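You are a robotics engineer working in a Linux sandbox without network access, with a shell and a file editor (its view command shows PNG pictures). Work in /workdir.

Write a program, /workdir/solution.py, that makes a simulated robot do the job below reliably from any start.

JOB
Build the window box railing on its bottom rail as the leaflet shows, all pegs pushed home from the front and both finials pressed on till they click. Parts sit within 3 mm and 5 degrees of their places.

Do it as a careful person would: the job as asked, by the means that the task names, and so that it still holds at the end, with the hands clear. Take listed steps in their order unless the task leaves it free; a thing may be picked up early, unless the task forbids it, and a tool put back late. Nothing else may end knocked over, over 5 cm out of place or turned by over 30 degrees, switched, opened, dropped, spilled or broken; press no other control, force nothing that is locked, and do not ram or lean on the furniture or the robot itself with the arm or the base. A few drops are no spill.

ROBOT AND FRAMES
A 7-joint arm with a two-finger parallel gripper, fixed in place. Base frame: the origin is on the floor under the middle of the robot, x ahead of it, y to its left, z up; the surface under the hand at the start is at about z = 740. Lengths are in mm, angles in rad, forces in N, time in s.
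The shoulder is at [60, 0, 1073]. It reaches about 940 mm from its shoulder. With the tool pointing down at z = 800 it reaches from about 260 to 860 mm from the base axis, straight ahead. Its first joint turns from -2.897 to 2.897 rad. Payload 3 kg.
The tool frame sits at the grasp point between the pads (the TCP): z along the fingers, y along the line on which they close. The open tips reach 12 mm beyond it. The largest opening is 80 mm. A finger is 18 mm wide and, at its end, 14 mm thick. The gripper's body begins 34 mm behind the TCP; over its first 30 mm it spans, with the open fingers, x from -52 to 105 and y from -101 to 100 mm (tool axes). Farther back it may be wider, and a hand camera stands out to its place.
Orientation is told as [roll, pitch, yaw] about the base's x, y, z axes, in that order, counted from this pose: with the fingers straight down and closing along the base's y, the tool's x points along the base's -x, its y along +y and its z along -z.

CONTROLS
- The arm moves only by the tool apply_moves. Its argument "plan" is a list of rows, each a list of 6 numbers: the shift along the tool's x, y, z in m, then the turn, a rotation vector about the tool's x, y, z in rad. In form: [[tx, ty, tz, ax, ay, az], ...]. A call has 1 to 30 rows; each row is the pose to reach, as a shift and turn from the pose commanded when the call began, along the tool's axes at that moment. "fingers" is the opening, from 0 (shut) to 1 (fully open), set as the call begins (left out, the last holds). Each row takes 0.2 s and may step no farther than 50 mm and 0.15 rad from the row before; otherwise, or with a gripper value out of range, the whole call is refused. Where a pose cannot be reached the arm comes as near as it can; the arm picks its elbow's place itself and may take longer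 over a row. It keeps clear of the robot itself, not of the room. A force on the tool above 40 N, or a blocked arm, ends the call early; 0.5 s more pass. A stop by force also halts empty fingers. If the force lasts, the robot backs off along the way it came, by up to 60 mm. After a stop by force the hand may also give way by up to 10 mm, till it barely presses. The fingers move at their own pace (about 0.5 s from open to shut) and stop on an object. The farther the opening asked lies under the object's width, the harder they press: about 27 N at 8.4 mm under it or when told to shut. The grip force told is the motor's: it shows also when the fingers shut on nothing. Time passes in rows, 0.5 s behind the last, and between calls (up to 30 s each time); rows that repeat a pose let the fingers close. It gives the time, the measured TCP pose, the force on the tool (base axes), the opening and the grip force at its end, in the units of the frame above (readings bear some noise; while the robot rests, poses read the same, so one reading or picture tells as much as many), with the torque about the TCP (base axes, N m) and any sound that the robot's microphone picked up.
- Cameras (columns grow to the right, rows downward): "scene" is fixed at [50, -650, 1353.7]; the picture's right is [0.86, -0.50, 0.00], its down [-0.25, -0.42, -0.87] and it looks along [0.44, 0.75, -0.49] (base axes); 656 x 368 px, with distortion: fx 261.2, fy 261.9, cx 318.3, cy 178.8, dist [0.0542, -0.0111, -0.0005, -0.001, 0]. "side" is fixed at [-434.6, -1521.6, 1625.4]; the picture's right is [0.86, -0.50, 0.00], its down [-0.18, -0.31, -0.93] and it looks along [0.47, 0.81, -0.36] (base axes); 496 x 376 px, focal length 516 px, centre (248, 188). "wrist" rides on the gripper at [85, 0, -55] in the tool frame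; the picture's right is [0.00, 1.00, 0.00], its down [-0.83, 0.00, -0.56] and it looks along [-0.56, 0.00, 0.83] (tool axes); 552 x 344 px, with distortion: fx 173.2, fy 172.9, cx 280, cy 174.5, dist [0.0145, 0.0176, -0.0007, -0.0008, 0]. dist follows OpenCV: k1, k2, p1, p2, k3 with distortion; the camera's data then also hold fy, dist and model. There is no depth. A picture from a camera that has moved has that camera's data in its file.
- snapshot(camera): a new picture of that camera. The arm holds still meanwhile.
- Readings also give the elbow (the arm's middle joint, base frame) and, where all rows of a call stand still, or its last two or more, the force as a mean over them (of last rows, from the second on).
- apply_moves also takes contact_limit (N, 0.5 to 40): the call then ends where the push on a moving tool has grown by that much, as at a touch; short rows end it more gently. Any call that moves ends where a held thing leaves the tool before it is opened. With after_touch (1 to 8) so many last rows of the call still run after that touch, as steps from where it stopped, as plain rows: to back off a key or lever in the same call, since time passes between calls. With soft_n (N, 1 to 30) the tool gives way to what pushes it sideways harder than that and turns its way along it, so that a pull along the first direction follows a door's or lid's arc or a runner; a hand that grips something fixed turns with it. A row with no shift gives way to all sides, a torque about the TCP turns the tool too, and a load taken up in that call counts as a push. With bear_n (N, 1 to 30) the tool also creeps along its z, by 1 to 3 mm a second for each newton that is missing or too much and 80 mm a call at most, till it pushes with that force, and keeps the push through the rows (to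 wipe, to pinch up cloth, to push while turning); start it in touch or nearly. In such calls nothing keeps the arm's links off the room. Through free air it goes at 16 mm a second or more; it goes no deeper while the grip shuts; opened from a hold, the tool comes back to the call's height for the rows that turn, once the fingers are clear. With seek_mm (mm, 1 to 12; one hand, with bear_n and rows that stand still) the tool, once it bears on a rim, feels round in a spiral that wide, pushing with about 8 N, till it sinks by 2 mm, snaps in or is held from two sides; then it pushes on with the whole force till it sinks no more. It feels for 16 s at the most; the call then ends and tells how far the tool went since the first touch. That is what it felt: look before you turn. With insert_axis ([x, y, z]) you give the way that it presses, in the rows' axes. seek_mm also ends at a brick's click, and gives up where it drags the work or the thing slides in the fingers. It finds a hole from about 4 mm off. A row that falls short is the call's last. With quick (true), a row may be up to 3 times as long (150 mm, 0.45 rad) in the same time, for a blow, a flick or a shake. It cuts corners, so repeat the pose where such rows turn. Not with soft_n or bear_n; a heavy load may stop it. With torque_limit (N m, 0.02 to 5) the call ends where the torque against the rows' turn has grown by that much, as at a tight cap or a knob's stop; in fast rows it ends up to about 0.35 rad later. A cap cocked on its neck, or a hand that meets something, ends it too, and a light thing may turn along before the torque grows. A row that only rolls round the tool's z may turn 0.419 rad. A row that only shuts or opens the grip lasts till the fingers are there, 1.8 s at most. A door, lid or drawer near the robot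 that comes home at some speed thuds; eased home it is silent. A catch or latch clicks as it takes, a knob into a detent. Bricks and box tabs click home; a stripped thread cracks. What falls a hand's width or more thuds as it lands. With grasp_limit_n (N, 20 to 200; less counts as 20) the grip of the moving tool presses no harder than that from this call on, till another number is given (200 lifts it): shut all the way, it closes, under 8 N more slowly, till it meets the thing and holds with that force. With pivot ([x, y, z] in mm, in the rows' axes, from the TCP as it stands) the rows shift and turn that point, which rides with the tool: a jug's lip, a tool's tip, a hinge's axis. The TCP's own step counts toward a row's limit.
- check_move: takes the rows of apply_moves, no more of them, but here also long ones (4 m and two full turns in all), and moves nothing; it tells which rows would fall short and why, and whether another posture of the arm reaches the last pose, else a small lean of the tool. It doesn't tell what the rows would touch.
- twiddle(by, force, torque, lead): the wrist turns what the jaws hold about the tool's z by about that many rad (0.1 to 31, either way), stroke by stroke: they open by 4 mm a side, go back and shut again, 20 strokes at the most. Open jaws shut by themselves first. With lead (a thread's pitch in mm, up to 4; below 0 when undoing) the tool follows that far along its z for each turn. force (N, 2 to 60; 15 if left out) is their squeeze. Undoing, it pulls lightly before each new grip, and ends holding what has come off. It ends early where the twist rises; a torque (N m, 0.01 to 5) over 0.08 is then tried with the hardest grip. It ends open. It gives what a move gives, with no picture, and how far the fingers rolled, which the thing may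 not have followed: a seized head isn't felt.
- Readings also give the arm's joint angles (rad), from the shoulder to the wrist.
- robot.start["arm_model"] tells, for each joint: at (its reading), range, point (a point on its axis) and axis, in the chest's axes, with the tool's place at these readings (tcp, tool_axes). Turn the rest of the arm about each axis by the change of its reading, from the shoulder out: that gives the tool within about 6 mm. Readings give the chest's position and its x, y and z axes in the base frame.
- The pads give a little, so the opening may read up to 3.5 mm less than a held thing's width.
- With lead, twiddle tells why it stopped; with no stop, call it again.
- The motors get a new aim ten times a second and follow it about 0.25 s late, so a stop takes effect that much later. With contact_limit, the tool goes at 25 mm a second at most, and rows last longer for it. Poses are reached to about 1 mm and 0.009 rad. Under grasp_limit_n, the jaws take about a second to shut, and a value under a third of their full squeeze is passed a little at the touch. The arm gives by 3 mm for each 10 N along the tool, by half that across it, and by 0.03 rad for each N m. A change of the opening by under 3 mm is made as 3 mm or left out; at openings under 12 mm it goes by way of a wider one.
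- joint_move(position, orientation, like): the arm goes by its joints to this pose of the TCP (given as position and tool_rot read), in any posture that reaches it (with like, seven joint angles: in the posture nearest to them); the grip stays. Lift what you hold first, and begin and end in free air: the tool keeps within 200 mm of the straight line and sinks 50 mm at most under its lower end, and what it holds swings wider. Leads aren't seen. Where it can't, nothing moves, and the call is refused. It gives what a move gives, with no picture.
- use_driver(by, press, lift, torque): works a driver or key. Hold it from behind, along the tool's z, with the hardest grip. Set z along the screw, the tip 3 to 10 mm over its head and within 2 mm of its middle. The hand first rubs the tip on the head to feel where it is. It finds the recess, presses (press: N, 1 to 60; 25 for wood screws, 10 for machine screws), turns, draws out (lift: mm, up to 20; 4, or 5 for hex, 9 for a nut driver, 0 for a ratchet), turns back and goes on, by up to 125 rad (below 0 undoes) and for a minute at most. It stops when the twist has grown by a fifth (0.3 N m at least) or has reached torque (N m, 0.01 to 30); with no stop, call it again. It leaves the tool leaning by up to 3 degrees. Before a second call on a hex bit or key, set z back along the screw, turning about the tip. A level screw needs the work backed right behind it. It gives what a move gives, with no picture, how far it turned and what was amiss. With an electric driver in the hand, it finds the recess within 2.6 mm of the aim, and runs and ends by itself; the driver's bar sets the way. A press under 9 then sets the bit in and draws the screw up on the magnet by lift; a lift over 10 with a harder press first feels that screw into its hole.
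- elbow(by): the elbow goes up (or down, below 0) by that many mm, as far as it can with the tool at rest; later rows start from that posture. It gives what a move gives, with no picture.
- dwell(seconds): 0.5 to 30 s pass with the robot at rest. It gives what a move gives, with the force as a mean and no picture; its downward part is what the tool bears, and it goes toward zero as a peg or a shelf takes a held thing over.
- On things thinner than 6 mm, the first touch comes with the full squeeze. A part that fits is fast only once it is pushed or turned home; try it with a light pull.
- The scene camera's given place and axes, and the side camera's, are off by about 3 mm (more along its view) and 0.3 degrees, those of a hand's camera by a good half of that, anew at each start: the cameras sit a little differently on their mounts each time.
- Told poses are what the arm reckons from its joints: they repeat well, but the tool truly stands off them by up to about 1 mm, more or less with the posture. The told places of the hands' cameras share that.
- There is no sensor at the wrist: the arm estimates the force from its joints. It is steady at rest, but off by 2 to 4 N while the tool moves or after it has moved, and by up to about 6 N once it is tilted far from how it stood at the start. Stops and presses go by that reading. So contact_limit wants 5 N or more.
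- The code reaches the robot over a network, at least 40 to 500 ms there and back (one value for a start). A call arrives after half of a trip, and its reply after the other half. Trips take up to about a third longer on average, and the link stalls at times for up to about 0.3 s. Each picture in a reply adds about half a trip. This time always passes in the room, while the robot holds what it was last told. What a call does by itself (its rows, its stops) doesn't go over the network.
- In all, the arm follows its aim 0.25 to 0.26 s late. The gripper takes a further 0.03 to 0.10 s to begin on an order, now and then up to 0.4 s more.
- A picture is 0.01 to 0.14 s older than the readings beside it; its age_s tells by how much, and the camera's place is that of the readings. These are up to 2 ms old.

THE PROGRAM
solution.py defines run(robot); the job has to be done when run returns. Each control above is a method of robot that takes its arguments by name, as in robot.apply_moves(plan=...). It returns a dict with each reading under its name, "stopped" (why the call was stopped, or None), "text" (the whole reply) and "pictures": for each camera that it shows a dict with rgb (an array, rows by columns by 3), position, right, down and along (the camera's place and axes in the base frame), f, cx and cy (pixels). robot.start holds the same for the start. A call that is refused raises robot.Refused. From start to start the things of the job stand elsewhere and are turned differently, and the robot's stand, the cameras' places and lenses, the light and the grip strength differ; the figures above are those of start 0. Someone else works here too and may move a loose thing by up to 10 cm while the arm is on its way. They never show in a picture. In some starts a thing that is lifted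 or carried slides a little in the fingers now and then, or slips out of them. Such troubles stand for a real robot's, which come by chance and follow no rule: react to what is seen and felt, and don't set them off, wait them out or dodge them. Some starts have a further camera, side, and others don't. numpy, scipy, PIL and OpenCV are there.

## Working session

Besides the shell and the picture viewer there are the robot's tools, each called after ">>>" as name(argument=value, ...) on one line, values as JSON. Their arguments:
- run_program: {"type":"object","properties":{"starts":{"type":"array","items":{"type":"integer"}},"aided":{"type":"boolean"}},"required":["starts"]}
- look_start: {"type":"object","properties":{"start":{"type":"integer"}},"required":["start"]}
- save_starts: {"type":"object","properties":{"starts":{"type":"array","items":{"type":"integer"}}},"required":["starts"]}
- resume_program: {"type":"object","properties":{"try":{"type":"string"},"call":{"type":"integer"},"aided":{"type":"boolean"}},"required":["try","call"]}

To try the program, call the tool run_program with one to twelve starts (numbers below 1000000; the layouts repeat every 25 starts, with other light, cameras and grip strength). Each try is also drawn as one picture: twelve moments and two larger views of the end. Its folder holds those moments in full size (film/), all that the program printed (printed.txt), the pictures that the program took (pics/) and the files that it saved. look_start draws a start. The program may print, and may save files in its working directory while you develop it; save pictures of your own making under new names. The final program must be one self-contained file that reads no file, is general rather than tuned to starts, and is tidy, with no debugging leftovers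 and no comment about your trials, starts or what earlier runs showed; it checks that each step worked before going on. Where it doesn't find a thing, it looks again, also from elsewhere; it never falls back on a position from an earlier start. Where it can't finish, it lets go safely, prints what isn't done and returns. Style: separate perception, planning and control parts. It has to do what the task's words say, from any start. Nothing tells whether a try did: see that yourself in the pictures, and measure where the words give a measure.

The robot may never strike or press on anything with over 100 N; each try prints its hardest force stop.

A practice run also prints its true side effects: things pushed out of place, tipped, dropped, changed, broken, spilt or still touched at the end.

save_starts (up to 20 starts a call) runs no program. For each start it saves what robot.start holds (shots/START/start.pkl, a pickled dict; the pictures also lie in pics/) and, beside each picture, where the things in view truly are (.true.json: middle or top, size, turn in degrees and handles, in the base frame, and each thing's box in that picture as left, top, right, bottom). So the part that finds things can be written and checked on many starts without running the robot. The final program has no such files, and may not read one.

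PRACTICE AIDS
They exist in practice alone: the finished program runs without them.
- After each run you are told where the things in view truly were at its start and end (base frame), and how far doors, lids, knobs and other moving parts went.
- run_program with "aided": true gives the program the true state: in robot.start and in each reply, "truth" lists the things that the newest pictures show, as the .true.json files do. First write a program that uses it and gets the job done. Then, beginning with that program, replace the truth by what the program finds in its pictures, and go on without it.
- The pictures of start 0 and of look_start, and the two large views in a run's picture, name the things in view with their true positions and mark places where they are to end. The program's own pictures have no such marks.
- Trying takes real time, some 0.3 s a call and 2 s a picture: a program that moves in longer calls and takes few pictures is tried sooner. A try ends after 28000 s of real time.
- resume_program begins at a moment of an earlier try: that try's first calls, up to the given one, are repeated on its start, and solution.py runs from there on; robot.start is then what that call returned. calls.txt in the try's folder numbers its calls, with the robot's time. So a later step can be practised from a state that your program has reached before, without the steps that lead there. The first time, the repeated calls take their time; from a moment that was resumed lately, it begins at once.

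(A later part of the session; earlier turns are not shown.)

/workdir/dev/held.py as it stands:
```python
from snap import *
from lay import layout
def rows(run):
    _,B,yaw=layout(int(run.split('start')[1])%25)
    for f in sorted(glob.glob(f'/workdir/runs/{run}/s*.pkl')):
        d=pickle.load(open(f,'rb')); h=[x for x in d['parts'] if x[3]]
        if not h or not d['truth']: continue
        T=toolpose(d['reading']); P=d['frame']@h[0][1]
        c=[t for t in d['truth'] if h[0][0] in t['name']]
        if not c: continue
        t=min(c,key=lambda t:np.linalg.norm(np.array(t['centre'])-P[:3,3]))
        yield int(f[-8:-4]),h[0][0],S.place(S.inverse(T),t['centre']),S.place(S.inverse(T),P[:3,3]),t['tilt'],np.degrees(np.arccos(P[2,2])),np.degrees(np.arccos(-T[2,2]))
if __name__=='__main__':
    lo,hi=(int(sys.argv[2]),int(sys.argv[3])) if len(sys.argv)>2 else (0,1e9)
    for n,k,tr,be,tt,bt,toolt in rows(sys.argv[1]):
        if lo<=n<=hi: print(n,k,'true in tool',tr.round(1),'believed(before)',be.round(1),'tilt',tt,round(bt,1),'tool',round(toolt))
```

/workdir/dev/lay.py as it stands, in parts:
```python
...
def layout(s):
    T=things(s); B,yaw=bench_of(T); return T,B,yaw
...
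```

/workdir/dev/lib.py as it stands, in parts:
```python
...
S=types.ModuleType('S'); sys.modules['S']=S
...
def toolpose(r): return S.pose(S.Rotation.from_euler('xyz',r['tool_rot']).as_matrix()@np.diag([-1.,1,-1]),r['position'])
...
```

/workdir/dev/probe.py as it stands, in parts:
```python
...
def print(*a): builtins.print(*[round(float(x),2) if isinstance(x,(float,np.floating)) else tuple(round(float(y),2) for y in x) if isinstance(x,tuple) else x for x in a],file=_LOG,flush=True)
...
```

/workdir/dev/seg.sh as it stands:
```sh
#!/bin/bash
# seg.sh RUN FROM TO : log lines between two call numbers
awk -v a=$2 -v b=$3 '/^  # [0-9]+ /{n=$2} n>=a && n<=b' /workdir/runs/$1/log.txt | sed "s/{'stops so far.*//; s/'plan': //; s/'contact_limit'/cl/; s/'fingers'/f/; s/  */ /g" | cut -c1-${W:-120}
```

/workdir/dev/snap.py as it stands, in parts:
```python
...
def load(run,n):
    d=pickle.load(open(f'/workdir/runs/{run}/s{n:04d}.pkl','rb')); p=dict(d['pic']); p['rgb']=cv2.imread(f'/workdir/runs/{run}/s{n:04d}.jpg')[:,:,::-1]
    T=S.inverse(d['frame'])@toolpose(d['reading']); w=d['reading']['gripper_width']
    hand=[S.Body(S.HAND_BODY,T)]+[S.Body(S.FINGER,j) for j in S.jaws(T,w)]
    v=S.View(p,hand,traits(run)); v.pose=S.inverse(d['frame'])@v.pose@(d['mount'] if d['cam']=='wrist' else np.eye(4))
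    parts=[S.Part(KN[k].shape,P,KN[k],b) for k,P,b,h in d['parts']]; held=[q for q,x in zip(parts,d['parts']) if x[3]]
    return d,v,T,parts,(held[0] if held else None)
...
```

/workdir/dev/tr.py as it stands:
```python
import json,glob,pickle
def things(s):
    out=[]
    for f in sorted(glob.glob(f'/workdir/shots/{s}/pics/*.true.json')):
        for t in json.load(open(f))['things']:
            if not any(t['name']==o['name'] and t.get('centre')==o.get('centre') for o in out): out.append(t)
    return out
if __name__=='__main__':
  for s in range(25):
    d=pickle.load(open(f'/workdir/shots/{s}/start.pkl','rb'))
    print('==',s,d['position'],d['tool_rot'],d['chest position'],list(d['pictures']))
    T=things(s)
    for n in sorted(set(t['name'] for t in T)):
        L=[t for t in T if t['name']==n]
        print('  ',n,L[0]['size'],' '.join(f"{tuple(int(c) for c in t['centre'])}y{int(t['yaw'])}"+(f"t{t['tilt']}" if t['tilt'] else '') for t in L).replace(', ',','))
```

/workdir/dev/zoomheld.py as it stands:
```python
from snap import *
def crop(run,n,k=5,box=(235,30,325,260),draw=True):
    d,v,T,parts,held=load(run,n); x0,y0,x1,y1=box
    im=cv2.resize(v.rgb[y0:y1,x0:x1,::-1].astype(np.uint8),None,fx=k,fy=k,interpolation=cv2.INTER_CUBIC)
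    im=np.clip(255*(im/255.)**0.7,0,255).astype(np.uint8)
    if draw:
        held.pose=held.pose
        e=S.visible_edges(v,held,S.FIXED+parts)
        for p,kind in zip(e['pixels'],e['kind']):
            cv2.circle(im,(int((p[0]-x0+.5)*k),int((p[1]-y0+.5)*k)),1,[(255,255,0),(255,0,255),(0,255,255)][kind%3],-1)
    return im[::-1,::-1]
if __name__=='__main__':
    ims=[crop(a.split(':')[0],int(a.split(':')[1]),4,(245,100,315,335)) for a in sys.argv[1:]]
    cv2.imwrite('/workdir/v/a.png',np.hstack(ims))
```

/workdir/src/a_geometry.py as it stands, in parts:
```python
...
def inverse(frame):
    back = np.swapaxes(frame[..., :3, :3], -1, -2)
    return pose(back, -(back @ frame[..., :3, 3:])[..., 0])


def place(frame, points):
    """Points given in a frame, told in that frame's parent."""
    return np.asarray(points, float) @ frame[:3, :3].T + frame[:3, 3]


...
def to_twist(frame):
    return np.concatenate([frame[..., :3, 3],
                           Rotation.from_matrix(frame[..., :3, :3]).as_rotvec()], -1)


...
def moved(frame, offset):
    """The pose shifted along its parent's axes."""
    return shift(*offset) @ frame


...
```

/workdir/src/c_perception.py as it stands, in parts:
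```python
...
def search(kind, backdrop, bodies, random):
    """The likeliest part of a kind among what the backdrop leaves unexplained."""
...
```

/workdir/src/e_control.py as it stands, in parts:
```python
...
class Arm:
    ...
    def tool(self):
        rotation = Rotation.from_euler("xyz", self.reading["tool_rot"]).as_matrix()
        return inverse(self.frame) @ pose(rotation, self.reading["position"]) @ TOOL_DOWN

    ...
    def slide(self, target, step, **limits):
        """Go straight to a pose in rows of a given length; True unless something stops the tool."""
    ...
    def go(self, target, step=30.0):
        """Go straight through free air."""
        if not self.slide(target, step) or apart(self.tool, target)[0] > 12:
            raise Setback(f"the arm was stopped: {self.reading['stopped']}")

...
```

View /workdir/v/a.png

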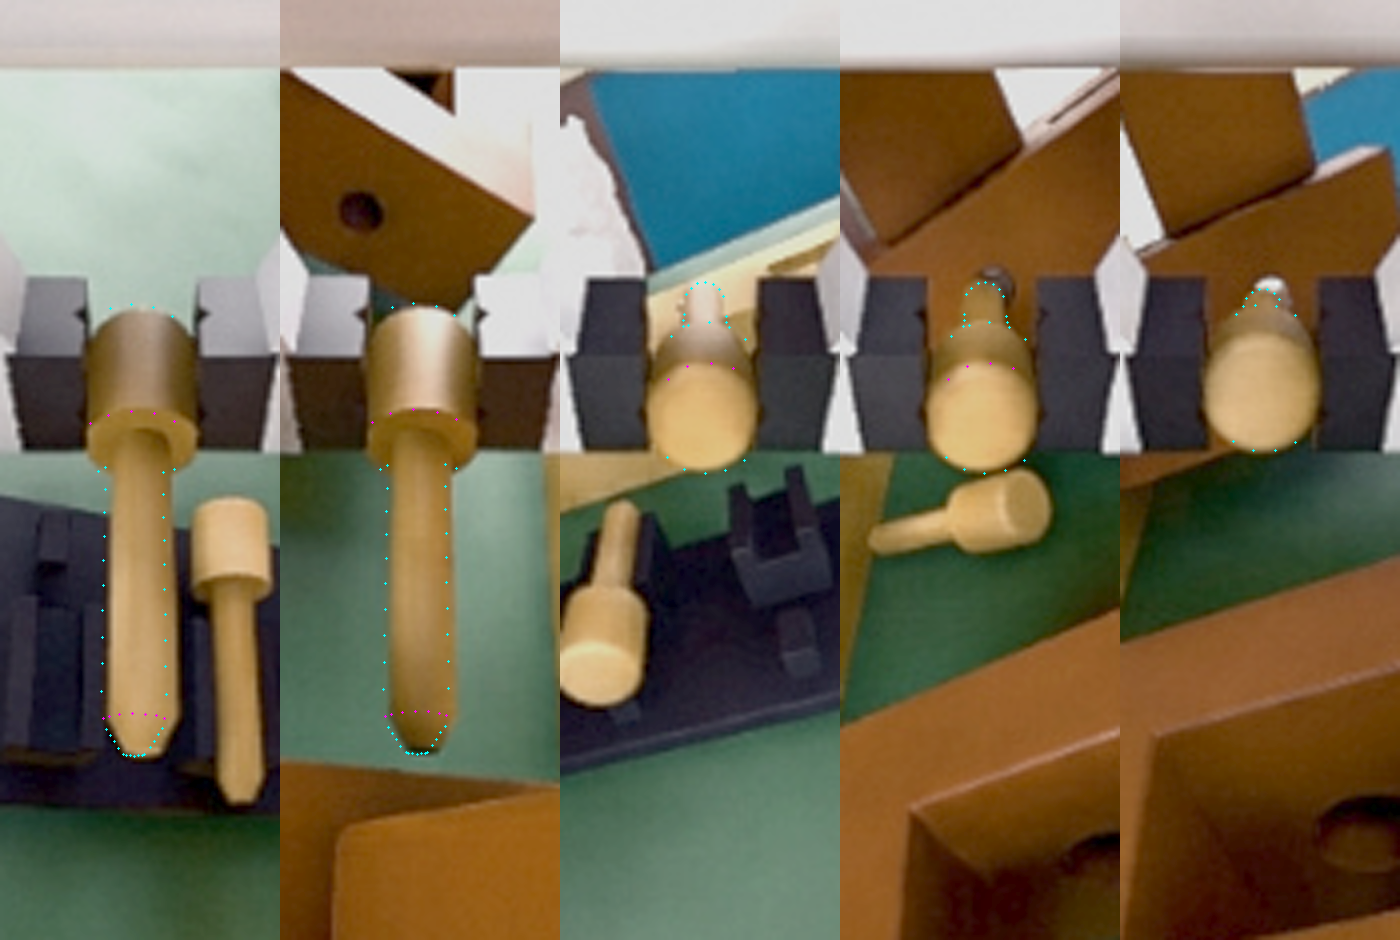

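```bash
cd /workdir/dev; cat > t_pegs.py <<'E'
from snap import *
from lay import layout
import re
for run in sorted(os.listdir('/workdir/runs')):
    if run[:3] not in sys.argv[1:]: continue
    _,B,yaw=layout(int(run.split('start')[1])%25)
    lines=open(f'/workdir/runs/{run}/log.txt').read().split('\n'); last=None
    for l in lines:
        m=re.match(r'  # (\d+) snap',l)
        if m: last=int(m[1])
        if l.startswith('INSERTED') or l.startswith('  inserted') or 'does not go in' in l:
            d=pickle.load(open(f'/workdir/runs/{run}/s{last:04d}.pkl','rb')); h=[x for x in d['parts'] if x[3]]
            if not h or h[0][0]!='peg': continue
            T=toolpose(d['reading']); Tb=S.inverse(d['frame'])@T; P=h[0][1]
            c=[t for t in d['truth'] or [] if t['name']=='peg']
            if not c: continue
            t=min(c,key=lambda t:np.linalg.norm(np.array(t['centre'])-S.place(d['frame'],P[:3,3])))
            tr=S.place(S.inverse(d['frame']),t['centre'])
            calls=l.split()[-1]
            g=S.place(S.inverse(T),t['centre'])
            if g[0]>0 or not calls.isdigit() or int(calls)>6: print(run,last,'grip',g.round(1),'true',tr.round(1),'tilt',t['tilt'],'z',Tb[:3,2].round(2),l.strip()[:30])
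E
python t_pegs.py 012 017 018 | cut -c1-150; cat /tmp/stock_a.log | wc -l
```

```text
012_start0 106 grip [18.4  0.  12.4] true [-59.7 200.6  43.8] tilt 10 z [ 0.17  0.49 -0.85] inserted 0.54 calls 2
012_start17 114 grip [18.  -0.2 14.9] true [-59.2 200.8  43.7] tilt 10 z [ 0.26  0.48 -0.84] inserted 0.0 calls 2
012_start17 188 grip [18.8  0.  11.6] true [ -59.3 -200.8   43.5] tilt 19 z [ 0.26 -0.48 -0.84] inserted 0.65 calls 2
012_start19 121 grip [19.6 -0.6 13. ] true [-59.8 200.7  44.8] tilt 8 z [ 0.26  0.48 -0.84] inserted 0.0 calls 2
012_start2 204 grip [19.8 -0.3 14.2] true [-59.3 201.1  44.8] tilt 8 z [ 0.26  0.48 -0.84] inserted 0.04 calls 2
012_start2 238 grip [21.  -0.2 12.9] true [ -58.1 -199.2   45.9] tilt 53 z [ 0.26 -0.48 -0.84] inserted 0.07 calls 2
012_start20 114 grip [20.8  0.2 13.7] true [-58.  200.8  43.4] tilt 39 z [ 0.17  0.49 -0.85] inserted 0.17 calls 4
012_start21 99 grip [20.  -0.4 14.1] true [-58.6 200.5  44.6] tilt 9 z [ 0.26  0.48 -0.84] inserted 0.37 calls 2
012_start23 102 grip [21.9  0.3 12.6] true [-58.5 199.8  46.4] tilt 9 z [ 0.26  0.48 -0.84] inserted 0.72 calls 2
012_start24 126 grip [19.3 -0.5 12.7] true [-58.7 201.4  43.5] tilt 35 z [ 0.26  0.48 -0.84] inserted 0.0 calls 2
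012_start4 172 grip [20.3 -0.6 11.5] true [-58.7 200.4  45. ] tilt 20 z [ 0.18  0.49 -0.85] inserted 0.83 calls 2
012_start4 205 grip [20.1 -0.3 11.6] true [ -59.  -199.6   44.6] tilt 9 z [ 0.17 -0.49 -0.86] inserted 0.09 calls 2
012_start4 420 grip [20.1 -0.1  6.4] true [-60.  200.2 200. ] tilt 20 z [ 0. -0. -1.] inserted 0.03 calls 2
012_start5 127 grip [19.4 -0.3 14.2] true [-58.6 200.   45.1] tilt 40 z [ 0.26  0.48 -0.84] inserted 0.0 calls 2
012_start8 223 grip [21.1 -0.3 14.1] true [-57.6 200.4  45.2] tilt 5 z [ 0.26  0.48 -0.84] inserted 0.4 calls 2
012_start8 258 grip [20.6  0.2 14.6] true [ -57.6 -200.6   44.2] tilt 20 z [ 0.26 -0.48 -0.84] inserted 0.05 calls 2
017_start1 101 grip [20.3 -0.1 10.6] true [-58.9 199.   45.4] tilt 40 z [ 0.26  0.48 -0.84] inserted 0.0 calls 3
017_start1 384 grip [-21.5   0.6   0.8] true [ -57.8 -199.   200.7] tilt 7 z [-0.09  0.   -1.  ] INSERTED 0.0 calls 15
017_start10 93 grip [19.9 -0.2 12.5] true [-59.  199.3  46.1] tilt 9 z [ 0.26  0.48 -0.84] inserted 0.0 calls 2
017_start11 206 grip [19.6  2.  12.6] true [-59.5 197.7  45.3] tilt 9 z [ 0.26  0.48 -0.84] inserted 0.51 calls 2
017_start22 243 grip [19.  -1.1 15.1] true [-59.5 201.4  44.5] tilt 9 z [ 0.26  0.48 -0.84] inserted 0.0 calls 2
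017_start27 169 grip [20.1  0.1 13.2] true [-58.9 199.1  45. ] tilt 8 z [ 0.26  0.49 -0.84] inserted 0.56 calls 2
017_start3 102 grip [20.7 -0.3 10.2] true [-58.7 199.3  46. ] tilt 41 z [ 0.17  0.49 -0.85] inserted 0.07 calls 2
017_start39 144 grip [21.7 -0.6 13.7] true [-57.9 199.8  45.7] tilt 17 z [ 0.26  0.49 -0.83] inserted 0.04 calls 2
017_start39 444 grip [118.5   0.8 132.3] true [ -10.2 -201.3   43.6] tilt 15 z [-0.34 -0.   -0.94] inserted 0.04 calls 2
017_start42 121 grip [20.9 -0.3 13.3] true [-57.7 200.2  45.6] tilt 9 z [ 0.26  0.48 -0.84] inserted 0.0 calls 2
017_start44 144 grip [20.4  0.5 13.1] true [-58.6 198.6  45. ] tilt 5 z [ 0.26  0.49 -0.84] inserted 0.47 calls 2
017_start6 111 grip [19.2 -0.2 14.4] true [-59.6 200.7  44.8] tilt 10 z [ 0.26  0.48 -0.84] inserted 0.09 calls 2
017_start7 202 grip [20.6  0.8 10.7] true [-58.5 199.9  45.1] tilt 111 z [ 0.26  0.48 -0.84] inserted 0.05 calls 2
017_start9 106 grip [19.9  1.1 11.9] true [-59.1 197.6  46.5] tilt 9 z [ 0.25  0.48 -0.84] inserted 0.27 calls 3
018_start102 207 grip [19.4  0.3 15.1] true [-58.7 200.3  43.4] tilt 8 z [ 0.27  0.48 -0.83] inserted 0.02 calls 2
018_start106 475 grip [20.7 -1.1 13.1] true [-57.9 200.7  45.6] tilt 15 z [ 0.26  0.49 -0.83] INSERTED 3.65 calls 55
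018_start107 143 grip [22.4  0.   9.1] true [-57.2 198.6  47.4] tilt 112 z [ 0.26  0.48 -0.84] inserted 0.21 calls 2
018_start111 159 grip [20.  -0.1 13.4] true [-58.9 199.5  45.3] tilt 7 z [ 0.26  0.48 -0.84] inserted 0.09 calls 3
018_start112 147 grip [21.4  0.7 12.7] true [-57.4 198.7  46.1] tilt 9 z [ 0.26  0.48 -0.84] inserted 0.17 calls 2
018_start114 149 grip [19.5 -0.3 13.2] true [-59.4 200.5  45.9] tilt 8 z [ 0.26  0.48 -0.84] inserted 0.0 calls 2
018_start114 185 grip [20.7  0.2 10.9] true [ -58.7 -199.5   46.5] tilt 10 z [ 0.18 -0.49 -0.85] inserted 0.12 calls 2
018_start114 518 grip [20.6 -0.3  7.7] true [ -59.6 -199.2  200.5] tilt 27 z [ 0.01 -0.35 -0.94] inserted 0.0 calls 2
018_start115 102 grip [19.5 -0.5 15.1] true [-58.8 201.   43.8] tilt 8 z [ 0.26  0.48 -0.84] inserted 0.0 calls 2
018_start115 155 grip [19.7 -0.1 15.1] true [ -58.5 -201.    43.6] tilt 20 z [ 0.26 -0.48 -0.84] inserted 0.15 calls 2
018_start115 358 grip [20.1 -0.6  6.8] true [-58.8 199.9 198.8] tilt 22 z [-0.  0. -1.] inserted 0.0 calls 2
018_start118 99 grip [18.4 -0.2 12.8] true [-60.  200.9  43.3] tilt 41 z [ 0.26  0.48 -0.84] inserted 0.0 calls 2
018_start118 131 grip [19.2 -1.  12.3] true [ -60.9 -200.1   44.3] tilt 9 z [ 0.17 -0.49 -0.85] inserted 0.03 calls 2
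018_start118 386 grip [19.7 -0.2  4.5] true [ -59.7 -199.4  205.3] tilt 46 z [-0.26 -0.   -0.97] INSERTED 0.31 calls 10
018_start119 125 grip [22.1 -0.5  9.5] true [-57.3 198.9  46.5] tilt 36 z [ 0.17  0.49 -0.85] inserted 0.0 calls 2
018_start119 157 grip [20.3  1.4 12.1] true [ -58.6 -200.6   46.2] tilt 20 z [ 0.26 -0.48 -0.84] inserted 0.0 calls 2
018_start197 176 grip [21.1 -0.5 10.7] true [-58.  198.6  47.2] tilt 7 z [ 0.26  0.48 -0.84] inserted 0.79 calls 2
018_start197 212 grip [20.1  0.4  9.3] true [ -59.2 -199.4   46.3] tilt 21 z [ 0.26 -0.48 -0.84] inserted 0.0 calls 2
018_start197 414 grip [21.3  0.4  6.3] true [-58.8 199.7 202.2] tilt 20 z [ 0.  0. -1.] inserted 0.27 calls 2
6
```

```bash
cd /workdir/dev; cat > /tmp/q.py <<'E'
from snap import *
from lay import layout
_,B,yaw=layout(6); print(yaw, np.degrees(np.arctan2(B[1,0],B[0,0])))
for n in (464,469,475,533,593):
    d=pickle.load(open(f'/workdir/runs/018_start106/s{n:04d}.pkl','rb'))
    print(n,S.to_twist(S.inverse(B)@d['frame']))
    for t in d['truth']:
        c=S.place(S.inverse(B),t['centre'])
        if t['name']=='peg' and (c[1]>150 or c[1]<-380) or 'post' in t['name'] and c[1]>0 and n==475: print('  ',c,{k:v for k,v in t.items() if k not in('centre','box')})
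E
PYTHONPATH=. python /tmp/q.py; grep -n "^47[3-8]\b" ../runs/018_start106/calls.txt | cut -c1-300; sed -n 474,480p ../runs/018_start106/calls.txt | cut -c1-300
```

```text
473:473 816.3 s apply_moves
474:474 819.0 s apply_moves
475:475 819.1 s snapshot
476:476 820.1 s apply_moves
477:477 821.5 s apply_moves
478:478 822.6 s apply_moves
474 819.0 s apply_moves
475 819.1 s snapshot
476 820.1 s apply_moves
477 821.5 s apply_moves
478 822.6 s apply_moves
479 823.4 s apply_moves
480 824.1 s apply_movesTraceback (most recent call last):
  File "/tmp/q.py", line 1, in <module>
    from snap import *
  File "/workdir/dev/snap.py", line 2, in <module>
    from lib import *
  File "/workdir/dev/lib.py", line 1, in <module>
    import glob,pickle,sys,types,numpy as np,cv2
ModuleNotFoundError: No module named 'cv2'
```

```bash
cd /workdir/dev; cp /tmp/q.py q.py; python q.py | cut -c1-250
```

```text
0 0.0
464 [ 1.16  1.37  0.37  0.   -0.    0.  ]
   [ -63. -389.   20.] {'name': 'peg', 'size': [16.0, 61.0, 16.0], 'yaw': -90.0, 'tilt': 0, 'foot_top_z': [752.0, 768.0]}
469 [ 1.16  1.37  0.37  0.   -0.    0.  ]
   [ -62. -388.   61.] {'name': 'peg', 'size': [16.0, 61.0, 16.0], 'yaw': -90.0, 'tilt': 5, 'foot_top_z': [792.0, 811.0]}
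475 [ 1.16  1.37  0.37  0.   -0.    0.  ]
   [  0. 200. 129.] {'name': 'railing post', 'size': [34.0, 34.0, 201.0], 'yaw': 90.0, 'tilt': 0, 'foot_top_z': [769.0, 970.0]}
   [-57. 202.  46.] {'name': 'peg', 'size': [16.0, 61.0, 16.0], 'yaw': -91.0, 'tilt': 15, 'foot_top_z': [775.0, 797.0]}
533 [ 1.16  1.37  0.37  0.   -0.    0.  ]
   [-31. 237.   7.] {'name': 'peg', 'size': [16.0, 61.0, 16.0], 'yaw': 94.0, 'tilt': 94, 'foot_top_z': [735.0, 758.0]}
593 [ 1.16  1.37  0.37  0.   -0.    0.  ]
   [-58. 202.  47.] {'name': 'peg', 'size': [16.0, 61.0, 16.0], 'yaw': -90.0, 'tilt': 10, 'foot_top_z': [777.0, 796.0]}
   [-31. 237.   7.] {'name': 'peg', 'size': [16.0, 61.0, 16.0], 'yaw': 94.0, 'tilt': 94, 'foot_top_z': [735.0, 758.0]}
```

```bash
cd /workdir; ls runs/018_start106/film; cat dev/build.py; cat dev/m_settle.py | head -30
```

```text
00_0s.png
01_34s.png
02_98s.png
03_167s.png
04_231s.png
05_358s.png
06_489s.png
07_697s.png
08_954s.png
09_1177s.png
10_1377s.png
11_1564s.png
import sys,glob
s=''.join(open(f).read() for f in sorted(glob.glob('/workdir/src/*.py')))
mode=sys.argv[1] if len(sys.argv)>1 else 'dev'
if mode!='final':
    s="import os\nos.environ['OMP_NUM_THREADS']=os.environ['OPENBLAS_NUM_THREADS']='1'\n"+s+open('/workdir/dev/probe.py').read()
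    s+={'dev':'def MAIN(b): pass\n','survey':'def MAIN(b): b.build=b.find_bench\n'}.get(mode) or open(mode).read()
open('/workdir/solution.py','w').write(s.rstrip('\n')+'\n')
def MAIN(b):
    a=b.arm; r=a.robot
    def show(tag,cmd): print(tag,to_twist(inverse(cmd)@a.tool)*[1,1,1,1e3,1e3,1e3],round(a.reading['time'],1))
    for T in (moved(TOOL_DOWN,(500,0,1000)),moved(turn(-80*DEG*Y)@TOOL_DOWN,(480,-100,1100)),moved(turn(.7*Z)@turn(-20*DEG*Y)@TOOL_DOWN,(400,400,1050))):
        o=Rotation.from_matrix((T@TOOL_DOWN)[:3,:3]).as_euler('xyz')
        a.command(r.joint_move,position=T[:3,3].tolist(),orientation=o.tolist()); cmd=T; show('jm',cmd)
        for k in range(3): a.command(r.apply_moves,plan=[[0]*6]); show(' still',cmd)
        for d,n in (([0,0,30,0,0,0],1),([20,0,0,0,0,0],4),([0,0,-30,0,0,0],1),([0,.7,0,0,0,0],1),([0,.7,0,0,0,0],1),([0,-.7,0,0,0,0],1),([0,0,0,0,.005,0],1),([0,0,0,0,-.005,0],1)):
            rows=np.outer(np.arange(1,n+1)/n,np.array(d)*np.repeat([1e-3,1],3))
            a.command(r.apply_moves,plan=rows.tolist()); cmd=cmd@from_twist(d); show('move '+str(d),cmd)
            if max(np.abs(d))>5:
                a.command(r.apply_moves,plan=[[0]*6]); show(' still',cmd)
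    print(a.reading['text'])
```

```bash
cd /workdir; cat > dev/m_peg.py <<'E'
def MAIN(b):
    a=b.arm; r=a.robot
    def exp():
        d=pickle.load(open('/workdir/runs/018_start106/s0475.pkl','rb')); a.frame=d['frame']; a.aim=a.tool; a.mount=d['mount']
        def show(tag):
            for cam in ('wrist','scene'):
                t=r.snapshot(camera=cam)['truth']
                print(tag,cam,a.tool[:3,3].round(1),[(x['name'][:4],place(inverse(a.frame),x['centre']).round(1).tolist(),x['yaw'],x['tilt'],x['foot_top_z']) for x in t if x['name'] in('peg','railing post') and place(inverse(a.frame),x['centre'])[1]>150])
        show('start'); s=a.aim
        a.slide(moved(s,25*X),3.0,contact_limit=8.0); show('touch')
        a.slide(moved(s,25*X),3.0,contact_limit=8.0); show('touch')
        a.go(moved(s,-2*X),8.0); show('back')
        a.go(moved(s,-2*X-2.5*Y),8.0); 
        a.slide(moved(s,25*X-2.5*Y),3.0,contact_limit=8.0); show('touch2')
    b.build=exp
E
python dev/build.py dev/m_peg.py; cat /tmp/stock_a.log | wc -l
```

```text
8
```

>>> resume_program(try="018_start106", call=474, aided=true)

```text
start 106: the program ran to its end; ended at 825 s after 15 calls; force stops 0; side effects: rl high peg1 is still touched; picture: runs/019_start106/film.png
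truly, at the start (base frame, mm): heart board middle [415.0, 485.0, 824.0], turned -90.0 degrees; fir board middle [415.0, 555.0, 824.0], turned -90.0 degrees; heart board middle [475.0, 555.0, 824.0], turned -90.0 degrees; fir board middle [475.0, 485.0, 824.0], turned -90.0 degrees; heart board middle [595.0, 485.0, 824.0], turned -90.0 degrees; fir board middle [535.0, 485.0, 824.0], turned -90.0 degrees; heart board middle [535.0, 555.0, 824.0], turned -90.0 degrees; railing post middle [491.0, 141.0, 757.0], turned 172.0 degrees; peg middle [502.0, -96.0, 760.0], turned -90.0 degrees; peg middle [502.0, -132.0, 760.0], turned -90.0 degrees; railing post middle [332.0, -175.0, 757.0], turned -138.0 degrees; peg middle [502.0, -168.0, 760.0], turned -90.0 degrees; peg middle [502.0, -204.0, 760.0], turned -90.0 degrees; top rail middle [410.0, 185.0, 767.0], turned -90.0 degrees; finial middle [337.0, -60.0, 764.0], turned -55.0 degrees; finial middle [420.0, -92.0, 764.0], turned -95.0 degrees
truly, at the end (base frame, mm): heart board middle [415.0, 485.0, 824.0], turned -90.0 degrees; fir board middle [415.0, 555.0, 824.0], turned -90.0 degrees; heart board middle [475.0, 555.0, 824.0], turned -90.0 degrees; fir board middle [475.0, 485.0, 824.0], turned -90.0 degrees; heart board middle [535.0, 555.0, 824.0], turned -90.0 degrees; railing post middle [565.0, 385.0, 869.0], turned 90.0 degrees; peg middle [502.0, -96.0, 760.0], turned -90.0 degrees; peg middle [502.0, -132.0, 760.0], turned -90.0 degrees; railing post middle [565.0, -15.0, 869.0], turned 90.0 degrees; peg middle [502.0, -168.0, 760.0], turned -90.0 degrees; peg middle [513.0, 384.0, 787.0], turned -91.0 degrees; top rail middle [410.0, 185.0, 767.0], turned -90.0 degrees; finial middle [337.0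, -60.0, 764.0], turned -55.0 degrees; finial middle [420.0, -92.0, 764.0], turned -95.0 degrees; railing leaflet middle [739.0, 188.0, 873.0], turned -92.0 degrees
```

```bash
cd /workdir; grep -v "snap$" runs/019_start106/log.txt | cut -c1-220; ls runs/019_start106; cat /tmp/stock_a.log | wc -l
```

```text
start wrist [-81.3 196.   51.4] [('rail', [-0.7, 198.8, 128.4], 90.0, 0, [769.0, 970.0]), ('peg', [-57.9, 200.7, 45.6], -91.0, 15, [775.0, 797.0])]
start scene [-81.3 196.   51.4] [('rail', [-0.7, 198.8, 128.4], 90.0, 0, [769.0, 970.0]), ('peg', [-57.9, 200.7, 45.6], -91.0, 15, [775.0, 797.0])]
  # 3 apply 820.6 {'plan': 9, 'contact_limit': 8.0} [-76.2 196.   51.9] F [-1.  0.  1.] w 14.7  stopped in row 4:  
touch wrist [-76.2 196.   51.9] [('rail', [-0.7, 198.8, 128.4], 90.0, 0, [769.0, 970.0]), ('peg', [-52.9, 200.7, 46.5], -91.0, 15, [776.0, 798.0])]
touch scene [-76.2 196.   51.9] [('rail', [-0.7, 198.8, 128.4], 90.0, 0, [769.0, 970.0]), ('peg', [-52.9, 200.7, 46.5], -91.0, 15, [776.0, 798.0])]
  # 6 apply 821.9 {'plan': 7, 'contact_limit': 8.0} [-76.2 195.9  52.1] F [-1.  1.  1.] w 14.7  stopped in row 3:  
touch wrist [-76.2 195.9  52.1] [('rail', [-0.7, 198.8, 128.4], 90.0, 0, [769.0, 970.0]), ('peg', [-52.9, 200.7, 46.5], -91.0, 15, [776.0, 799.0])]
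touch scene [-76.2 195.9  52.1] [('rail', [-0.7, 198.8, 128.4], 90.0, 0, [769.0, 970.0]), ('peg', [-52.9, 200.7, 46.5], -91.0, 15, [776.0, 799.0])]
  # 9 apply 822.8 {'plan': 1} [-82.8 196.4  51.3] F [ 0.  1. -1.] w 14.7   
back wrist [-82.8 196.4  51.3] [('rail', [-0.7, 198.8, 128.4], 90.0, 0, [769.0, 970.0]), ('peg', [-59.9, 200.7, 46.6], -91.0, 15, [775.0, 798.0])]
back scene [-82.8 196.4  51.3] [('rail', [-0.7, 198.8, 128.4], 90.0, 0, [769.0, 970.0]), ('peg', [-59.9, 200.7, 46.6], -91.0, 15, [775.0, 798.0])]
  # 12 apply 823.7 {'plan': 1} [-83.2 194.2  51.7] F [ 1.  1. -1.] w 14.7   
  # 13 apply 825.2 {'plan': 9, 'contact_limit': 8.0} [-76.  194.   51.2] F [-0.  1. -1.] w 14.7  stopped in row 5:  
touch2 wrist [-76.  194.   51.2] [('rail', [-0.7, 198.8, 128.4], 90.0, 0, [769.0, 970.0]), ('peg', [-52.9, 197.7, 46.5], -91.0, 15, [775.0, 798.0])]
touch2 scene [-76.  194.   51.2] [('rail', [-0.7, 198.8, 128.4], 90.0, 0, [769.0, 970.0]), ('peg', [-52.9, 197.7, 46.5], -91.0, 15, [775.0, 798.0])]
The railing is built.
END 411 cpu 1 t 825.2
calls.txt
film
film.png
log.txt
pics
printed.txt
s0001.jpg
s0001.pkl
s0002.jpg
s0002.pkl
s0004.jpg
s0004.pkl
s0005.jpg
s0005.pkl
s0007.jpg
s0007.pkl
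s0008.jpg
s0008.pkl
s0010.jpg
s0010.pkl
s0011.jpg
s0011.pkl
s0014.jpg
s0014.pkl
s0015.jpg
s0015.pkl
solution.py
30
```

View /workdir/runs/019_start106/film.png

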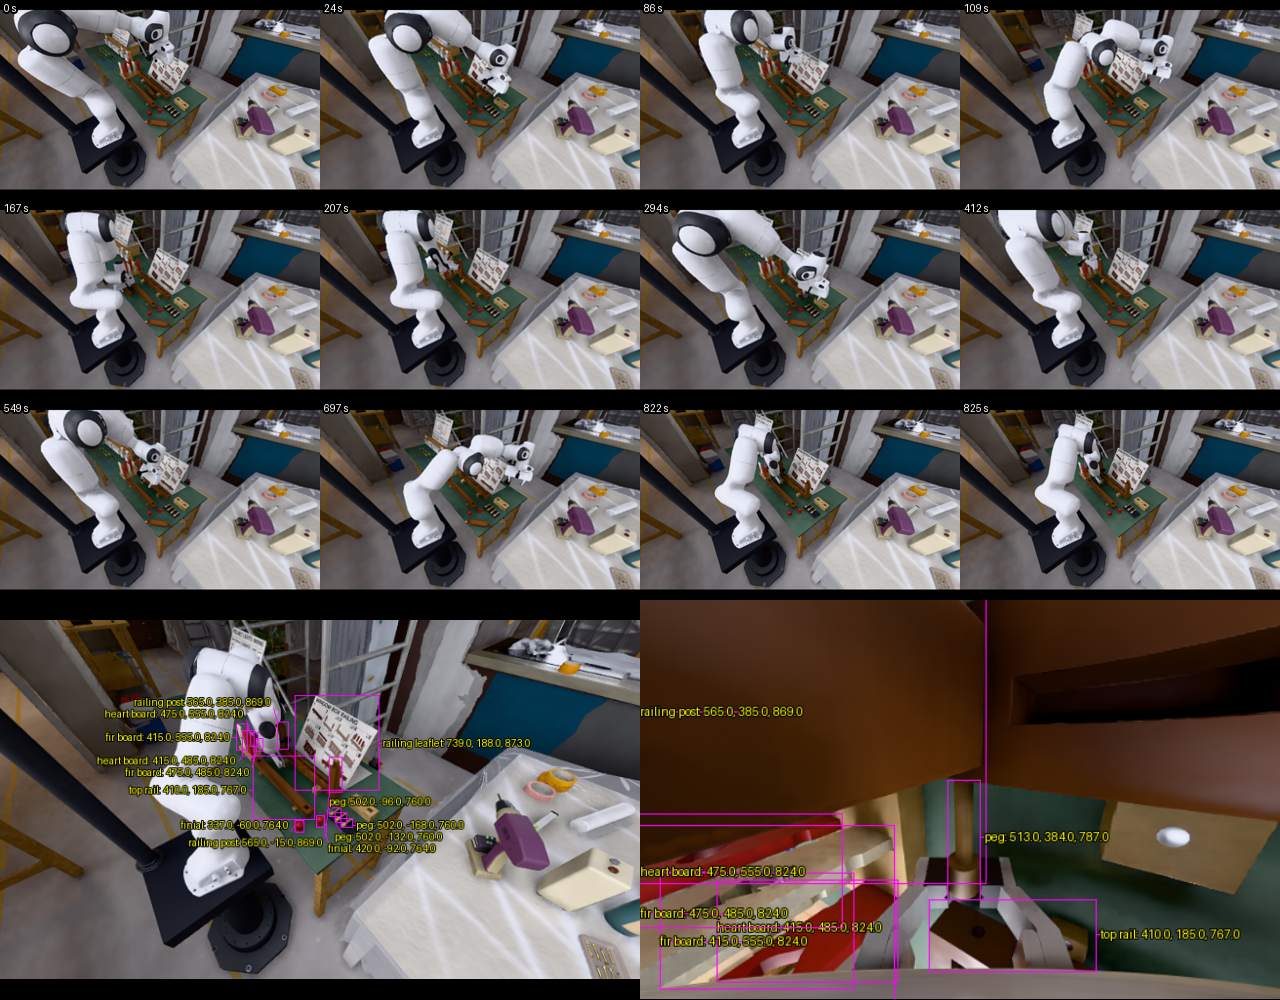

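```bash
cd /workdir; for r in runs/01[0278]_*; do grep -h '^move\|^INSERTED\|does not go in' $r/log.txt | awk -v r=$(basename $r) '/^move/{m=$3; next} {print r, m, $0}'; done | cut -c1-90; cat /tmp/stock_a.log | grep -v '\[\]'; wc -l /tmp/stock_a.log
```

```text
010_start12 fir INSERTED 2.0 calls 13
010_start12 finial INSERTED 0.0 calls 10
010_start14 fir INSERTED 0.72 calls 11
010_start14 fir INSERTED 1.5 calls 12
010_start15 finial INSERTED 0.51 calls 10
010_start16 finial INSERTED 0.26 calls 10
010_start18 heart INSERTED 0.53 calls 10
010_start19 post INSERTED 8.13 calls 49
010_start19 peg INSERTED 8.17 calls 19
010_start19 peg INSERTED 5.92 calls 18
010_start19 peg INSERTED 3.62 calls 31
010_start19 peg INSERTED 4.28 calls 18
012_start19 fir SETBACK the fir board does not go in # 361
012_start2 fir INSERTED 1.46 calls 11
012_start21 finial INSERTED 0.29 calls 10
012_start23 finial INSERTED 0.59 calls 11
012_start24 heart INSERTED 0.06 calls 10
012_start24 fir INSERTED 0.46 calls 10
012_start24 finial INSERTED 0.0 calls 11
012_start5 heart INSERTED 5.75 calls 30
012_start5 heart INSERTED 1.04 calls 11
012_start5 finial INSERTED 0.0 calls 10
012_start8 fir INSERTED 1.17 calls 11
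017_start1 peg INSERTED 0.0 calls 15
017_start1 finial INSERTED 0.49 calls 10
017_start22 post INSERTED 0.0 calls 55
017_start22 heart INSERTED 0.23 calls 11
017_start27 heart INSERTED 0.76 calls 10
017_start3 heart INSERTED 0.47 calls 10
017_start3 fir INSERTED 2.12 calls 13
017_start3 finial INSERTED 0.02 calls 11
017_start44 heart SETBACK the heart board does not go in # 289
017_start6 heart INSERTED 0.0 calls 10
017_start6 fir INSERTED 0.42 calls 10
017_start7 post SETBACK the post does not go in # 99
017_start9 heart INSERTED 0.0 calls 10
017_start9 fir INSERTED 0.86 calls 11
018_start102 fir INSERTED 0.0 calls 10
018_start106 peg INSERTED 3.65 calls 55
018_start107 post INSERTED 1.55 calls 12
018_start113 fir INSERTED 1.04 calls 11
018_start113 finial INSERTED 0.32 calls 11
018_start113 finial INSERTED 0.08 calls 10
018_start116 heart INSERTED 0.01 calls 11
018_start118 heart INSERTED 0.0 calls 10
018_start118 peg INSERTED 0.31 calls 10
018_start119 fir INSERTED 2.54 calls 12
010_start14 0.74 ['peg']
018_start106 0.82 ['post']
017_start39 0.76 ['peg']
31 /tmp/stock_a.log
```

```bash
cd /workdir/dev; W=130 ./seg.sh 018_start118 368 414 | cut -c1-110; python held.py 018_start118 368 414; python zoomheld.py 018_start118:375 018_start118:380 018_start118:382 018_start118:386 2>&1 | tail -1
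```

```text
 # 368 joint 560.3 {} [-139.9 -52.6 262.3] F [ 0. -0. -1.] w 22.0 0.01 
 # 369 joint 562.0 {} [-125.7 -122.1 286.3] F [-2. -0. -2.] w 22.0 0.07 
 # 370 joint 563.8 {} [-133.5 -263.9 300.6] F [ 0. -0. -0.] w 22.0 0.16 
 # 371 joint 565.4 {} [-115.3 -336.1 217.3] F [ 0. -0. -0.] w 22.0 0.01 
 # 372 apply 567.4 {7} [-116.1 -336.1 65.5] F [ 1. -0. -1.] w 22.0 
 # 373 snap
 confirm peg True [1.4 0.9 0.1 0.2 0.4 0.4] 1.00 0.83 987
 # 374 apply 568.5 {2} [-117.2 -333. 41.8] F [ 0. 0. -0.] w 22.0 
 # 375 apply 570.9 {9, cl: 8.0} [-121.1 -329.9 16.7] F [-0. -1. 0.] w 22.0 
 # 376 apply 572.0 {1, f: 0.0} [-121.4 -330.2 16.7] F [-1. -2. 0.] w 15.0 
 # 377 apply 573.6 {5} [-121. -329.8 56.2] F [ 1. -0. -1.] w 15.0 
 # 378 snap
 grip [ 0. 0. 0. 0. 0. -0.] 0.76 0.32 1566
 # 379 apply 575.4 {3} [-172.5 -329. 107.7] F [-0. 0. -1.] w 15.0 
 # 380 joint 576.9 {} [-128.2 -200.1 259. ] F [ 0. -1. 0.] w 15.0 0.06 
 # 381 apply 577.9 {2} [ -98.2 -199.7 230. ] F [-1. -1. 1.] w 15.0 
 # 382 apply 579.8 {7, cl: 12.0} [ -77.5 -199.4 208.6] F [-1. -0. 0.] w 15.0 
 # 383 snap
GRIP SHIFT [ 1.8 -0.1 6.3 0. -0. -0. ] 0.99 0.45 767
 # 384 apply 580.9 {1} [ -77.5 -199.7 215.2] F [ 0. -0. -1.] w 15.0 
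 # 385 apply 581.7 {1, cl: 12.0} [ -77.6 -199.6 214.7] F [ 0. -0. -1.] w 15.0 
 # 386 snap
 grip [ 0. -0. 0. -0. 0. 0.] 0.90 0.49 1190
 # 387 apply 582.8 {1} [ -77.5 -199.7 214.7] F [ 0. -0. -1.] w 15.0 
 # 388 apply 584.7 {10, cl: 8.0} [ -66. -200. 215.1] F [-1. 1. -0.] w 15.0 stopped in row 7: 
 # 389 apply 585.8 {6, cl: 8.0} [ -65.8 -199.9 215.1] F [-3. 0. 0.] w 15.0 stopped in row 3: 
 # 390 apply 587.1 {6, cl: 14} [ -65. -199.9 214.5] F [-4. 0. -1.] w 15.0 stopped in row 4: 
 # 391 apply 588.3 {5, cl: 14} [ -64.2 -199.7 215. ] F [-3. 1. -0.] w 15.0 stopped in row 3: 
 # 392 apply 589.6 {5, cl: 14} [ -63.2 -199.2 215. ] F [-4. 0. 1.] w 15.0 stopped in row 4: 
 # 393 apply 591.0 {5, cl: 14} [ -61.6 -199.5 214.7] F [-5. 0. 1.] w 15.0 stopped in row 4: 
 # 394 apply 592.4 {4, cl: 14} [ -59.8 -199. 214.5] F [-2. 1. -0.] w 15.0 stopped in row 4: 
 # 395 apply 593.9 {4, cl: 14} [ -57.7 -199.7 214. ] F [-0. 1. -0.] w 15.0 stopped in row 4: 
 # 396 apply 595.0 {3, cl: 14} [ -50.8 -199.8 215.6] F [-1. 1. 1.] w 15.0 
INSERTED 0.31 calls 10
 # 397 apply 595.8 {1, f: 0.37} [ -50.7 -199.9 215.6] F [-0. 0. -1.] w 30.0 {'heard': 'thud'}
 # 398 apply 597.4 {5} [ -37.9 -200.4 263.8] F [-0. -1. -1.] w 30.0 
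 # 399 snap
CONFIRM peg False [0. 0. 0. 0. 0. 0.] -1.26 0.23 469
 # 400 joint 599.0 {} [ -33. -180.9 284. ] F [ 0. -1. -1.] w 30.0 0.01 
 # 401 joint 600.7 {} [ -42.8 -183.8 292.4] F [ 0. 0. -1.] w 30.0 0.02 
 # 402 joint 602.3 {} [ -49.4 -181.6 304.4] F [ 0. -0. -1.] w 30.0 0.02 
 # 403 joint 603.9 {} [ -65.6 -180.5 289.4] F [ 0. -1. -1.] w 30.0 0.02 
 # 404 joint 605.5 {} [ -52.1 -208.7 276.5] F [ 0. -0. -0.] w 30.0 0.0 
 # 405 joint 607.3 {} [ -61.5 -183.2 318.8] F [ 0. -1. -1.] w 30.0 0.14 
 # 406 apply 608.0 {1} [ -61.8 -183. 318.8] F [ 0. -1. -1.] w 30.0 
 # 407 apply 609.0 {1, f: 1.0} [ -61.8 -183. 318.8] F [ 0. -1. -1.] w 80.0 
 # 408 snap
 # 409 joint 611.1 {} [ -45.8 -215.4 316. ] F [ 1. -0. -1.] w 80.0 0.05 
 # 410 joint 612.4 {} [ -62.2 -217.3 318.8] F [-0. -0. -2.] w 80.0 0.09 
 # 411 apply 613.2 {1} [ -62. -217.1 318.6] F [-0. -0. -2.] w 80.0 
 # 412 snap
CONFIRM peg False [0. 0. 0. 0. 0. 0.] -1.15 0.25 709
SETBACK the peg is not where it should be # 412
 # 413 joint 616.0 {} [-88.3 -23.2 318.5] F [ 0. -0. -1.] w 80.0 0.23 
 # 414 joint 618.1 {} [-153.7 309.4 294.5] F [ 0. -1. -0.] w 80.0 0.03 
378 peg true in tool [19.2  0.3  5. ] believed(before) [20.4 -0.   3.1] tilt 45 20.0 tool 12
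383 peg true in tool [19.8 -0.   5.4] believed(before) [20.4 -0.   3.1] tilt 46 20.0 tool 15
386 peg true in tool [19.7 -0.2  4.5] believed(before) [22.1 -0.1  9.4] tilt 46 20.0 tool 15
FileNotFoundError: [Errno 2] No such file or directory: '/workdir/runs/018_start118/s0375.pkl'
```

```bash
cd /workdir/dev; python zoomheld.py 018_start118:378 018_start118:383 018_start118:386; cat t_slide2.py | head -50
```

```text
import pickle,numpy as np,collections
np.set_printoptions(precision=2,suppress=True,linewidth=200)
D=pickle.load(open('/tmp/sl1.pkl','rb'))+pickle.load(open('/tmp/sl2.pkl','rb'))
real=[x for x in D if np.linalg.norm(x[3])>10]; D=[x for x in D if np.linalg.norm(x[3])<4]
print(len(D),len(real))
SC={'e+c.6':lambda r:r[:,3]+np.minimum(r[:,2],.6),'e+c':lambda r:r[:,3]+r[:,2],'e':lambda r:r[:,3],'e+c/2':lambda r:r[:,3]+r[:,2]/2,
    'merit':lambda r:(r[:,5]+20*(r[:,6]-.35*r[:,7]))/(r[:,4].mean()*.5+20*.3*r[:,7].mean()),
    'merit2':lambda r:r[:,5]/r[:,4].mean()*.6+(r[:,6]-.3*r[:,7])/r[:,7].mean()}
for name,f in SC.items():
    print('==',name)
    for kind in ('post','board','peg','finial','top'):
        G=[];M=[];E=[]
        for run,n,k,err,r in D:
            if kind not in k: continue
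            s=f(r); i0=8
            far=(r[:,1]>3.5)&(r[:,0]>0)
            G.append(s[far].max()-s[i0] if far.any() else -1)
            for d in ((3,5,7) if kind not in('peg','finial') else (2,3)):
                j=i0-d; b=j+s[j:j+11].argmax(); M.append(s[b]-s[j]); E.append(abs(r[b,1]-r[i0,1]))
        G,M,E=map(np.array,(G,M,E))
        print(' ',kind,len(G),'false gain top',np.sort(G)[::-1][:3],'true gain pct 1,5,20',np.percentile(M,[1,5,20]),'err>2.5',(E>2.5).mean().round(3))
    print('  real',[(round(float(r[8+f(r)[8:].argmax(),1]-np.linalg.norm(err)),1),round(float(f(r)[8:].max()-f(r)[8]),2)) for run,n,k,err,r in real])
f=SC['merit2']
print(real[2][:3]); print(np.c_[real[2][4][8:],f(real[2][4])[8:]])
for run,n,k,err,r in D:
    s=f(r); far=(r[:,1]>3.5)&(r[:,0]>0)
    if far.any() and s[far].max()-s[8]>0.14: print(run,n,k,err,r[far][s[far].argmax()],r[8])
```

View /workdir/v/a.png

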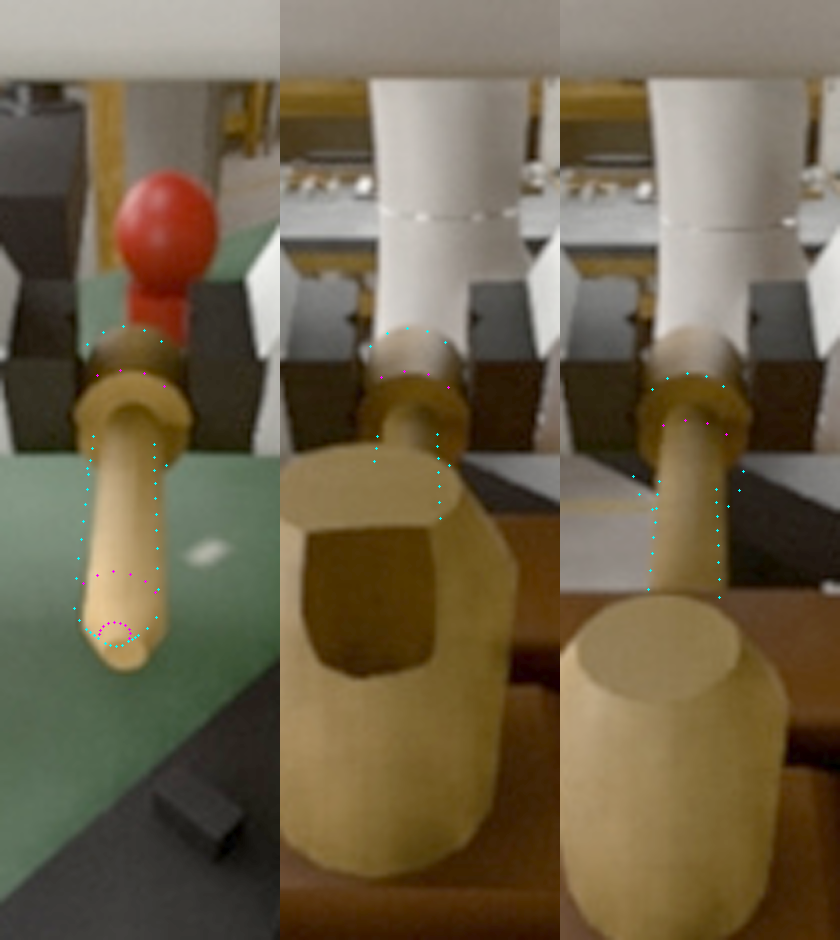

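```bash
cd /workdir/dev; cat > t_shifts.py <<'E'
from snap import *
import re,held
for run in sorted(os.listdir('/workdir/runs')):
    if run[:3] not in sys.argv[1:]: continue
    lines=open(f'/workdir/runs/{run}/log.txt').read().split('\n'); last=None; ev={}; w0=None; W={}
    for l in lines:
        m=re.match(r'  # (\d+) snap',l)
        if m: last=int(m[1]); W[last]=(w0,w)
        m=re.search(r"\] w ([\d.]+)",l)
        if m:
            w=float(m[1])
            if "'fingers': 0.0" in l: w0=w
        if l.startswith('GRIP SHIFT'): ev[last]=l[10:50]
    for n,k,tr,be,tt,bt,toolt in held.rows(run):
        e=np.linalg.norm(tr-be)
        if n in ev or (4<e<60): print(run,n,k,'err',(tr-be).round(1),'w',W.get(n),ev.get(n,'-'))
E
python t_shifts.py 012 017 018 | cut -c1-140; wc -l /tmp/stock_a.log
```

```text
012_start19 291 fir board err [ 1.   1.1 17.8] w (10.1, 8.9) -
012_start19 297 fir board err [ 0.6  1.9 18.1] w (10.1, 8.9) -
012_start4 142 post err [0.6 0.6 0.4] w (34.0, 34.0)  [ 0.3  0.2  0.2  0.1 -1.4  0. ] 0.68 0.
017_start1 161 heart board err [ 0.1  0.4 22.2] w (10.0, 9.0)  [ 0.4  0.2 23.   0.2  0.5 -0. ] 1.00 0.
017_start22 63 post err [ 8.9 -0.1 21.1] w (33.9, 33.0) -
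017_start22 68 post err [10.  -0.5 20.8] w (33.9, 33.0) -
017_start22 561 finial err [ 2.4  0.7 -1. ] w (32.0, 32.0)  [-0.9 -0.5  0.2  0.1  9.8  0. ] 0.92 0.
017_start22 596 finial err [ 2.3  0.1 -1. ] w (31.4, 31.4)  [-0.8 -0.5  3.6  0.2  4.8  0. ] 0.99 0.
017_start22 598 finial err [ 1.5  1.1 -5.3] w (31.4, 31.4) -
017_start44 226 heart board err [-0.8  0.  22. ] w (9.9, 9.2) -
017_start44 231 heart board err [-3.5 -0.5 22.4] w (9.9, 9.2)  [ 0.3 -0.4 22.3 -0.1  0.6  0.1] 1.00 0.
017_start7 42 post err [-0.9  0.1  0.5] w (16.0, 16.0)  [ 0.  -0.5  4.4 -0.  10.1  0. ] 0.81 0.
017_start7 47 post err [ -5.8   0.6 -17.5] w (16.0, 16.0) -
018_start102 150 peg err [-6.1  0.2 20.6] w (14.6, 14.6)  [-3.   0.  14.7  0.   0.  -0. ] 1.00 0.
018_start102 511 peg err [-2.   0.2  4. ] w (22.4, 22.4) -
018_start102 540 peg err [-3.6 -2.1  2.3] w (21.3, 21.3) -
018_start107 463 finial err [ 0.3  0.2 -4. ] w (32.4, 32.4) -
018_start113 226 heart board err [-0.   1.1 17.7] w (10.1, 9.5)  [-0.   0.3 18.  -0.1 -0.3 -0. ] 0.73 0.
018_start114 585 finial err [ 2.8  0.6 -5.3] w (32.3, 32.3) -
018_start114 594 finial err [ 2.2  0.3 -5.9] w (32.3, 32.3) -
018_start118 383 peg err [-0.6 -0.   2.4] w (15.0, 15.0)  [ 1.8 -0.1  6.3  0.  -0.  -0. ] 0.99 0.
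018_start118 386 peg err [-2.4 -0.1 -4.9] w (15.0, 15.0) -
33 /tmp/stock_a.log
```

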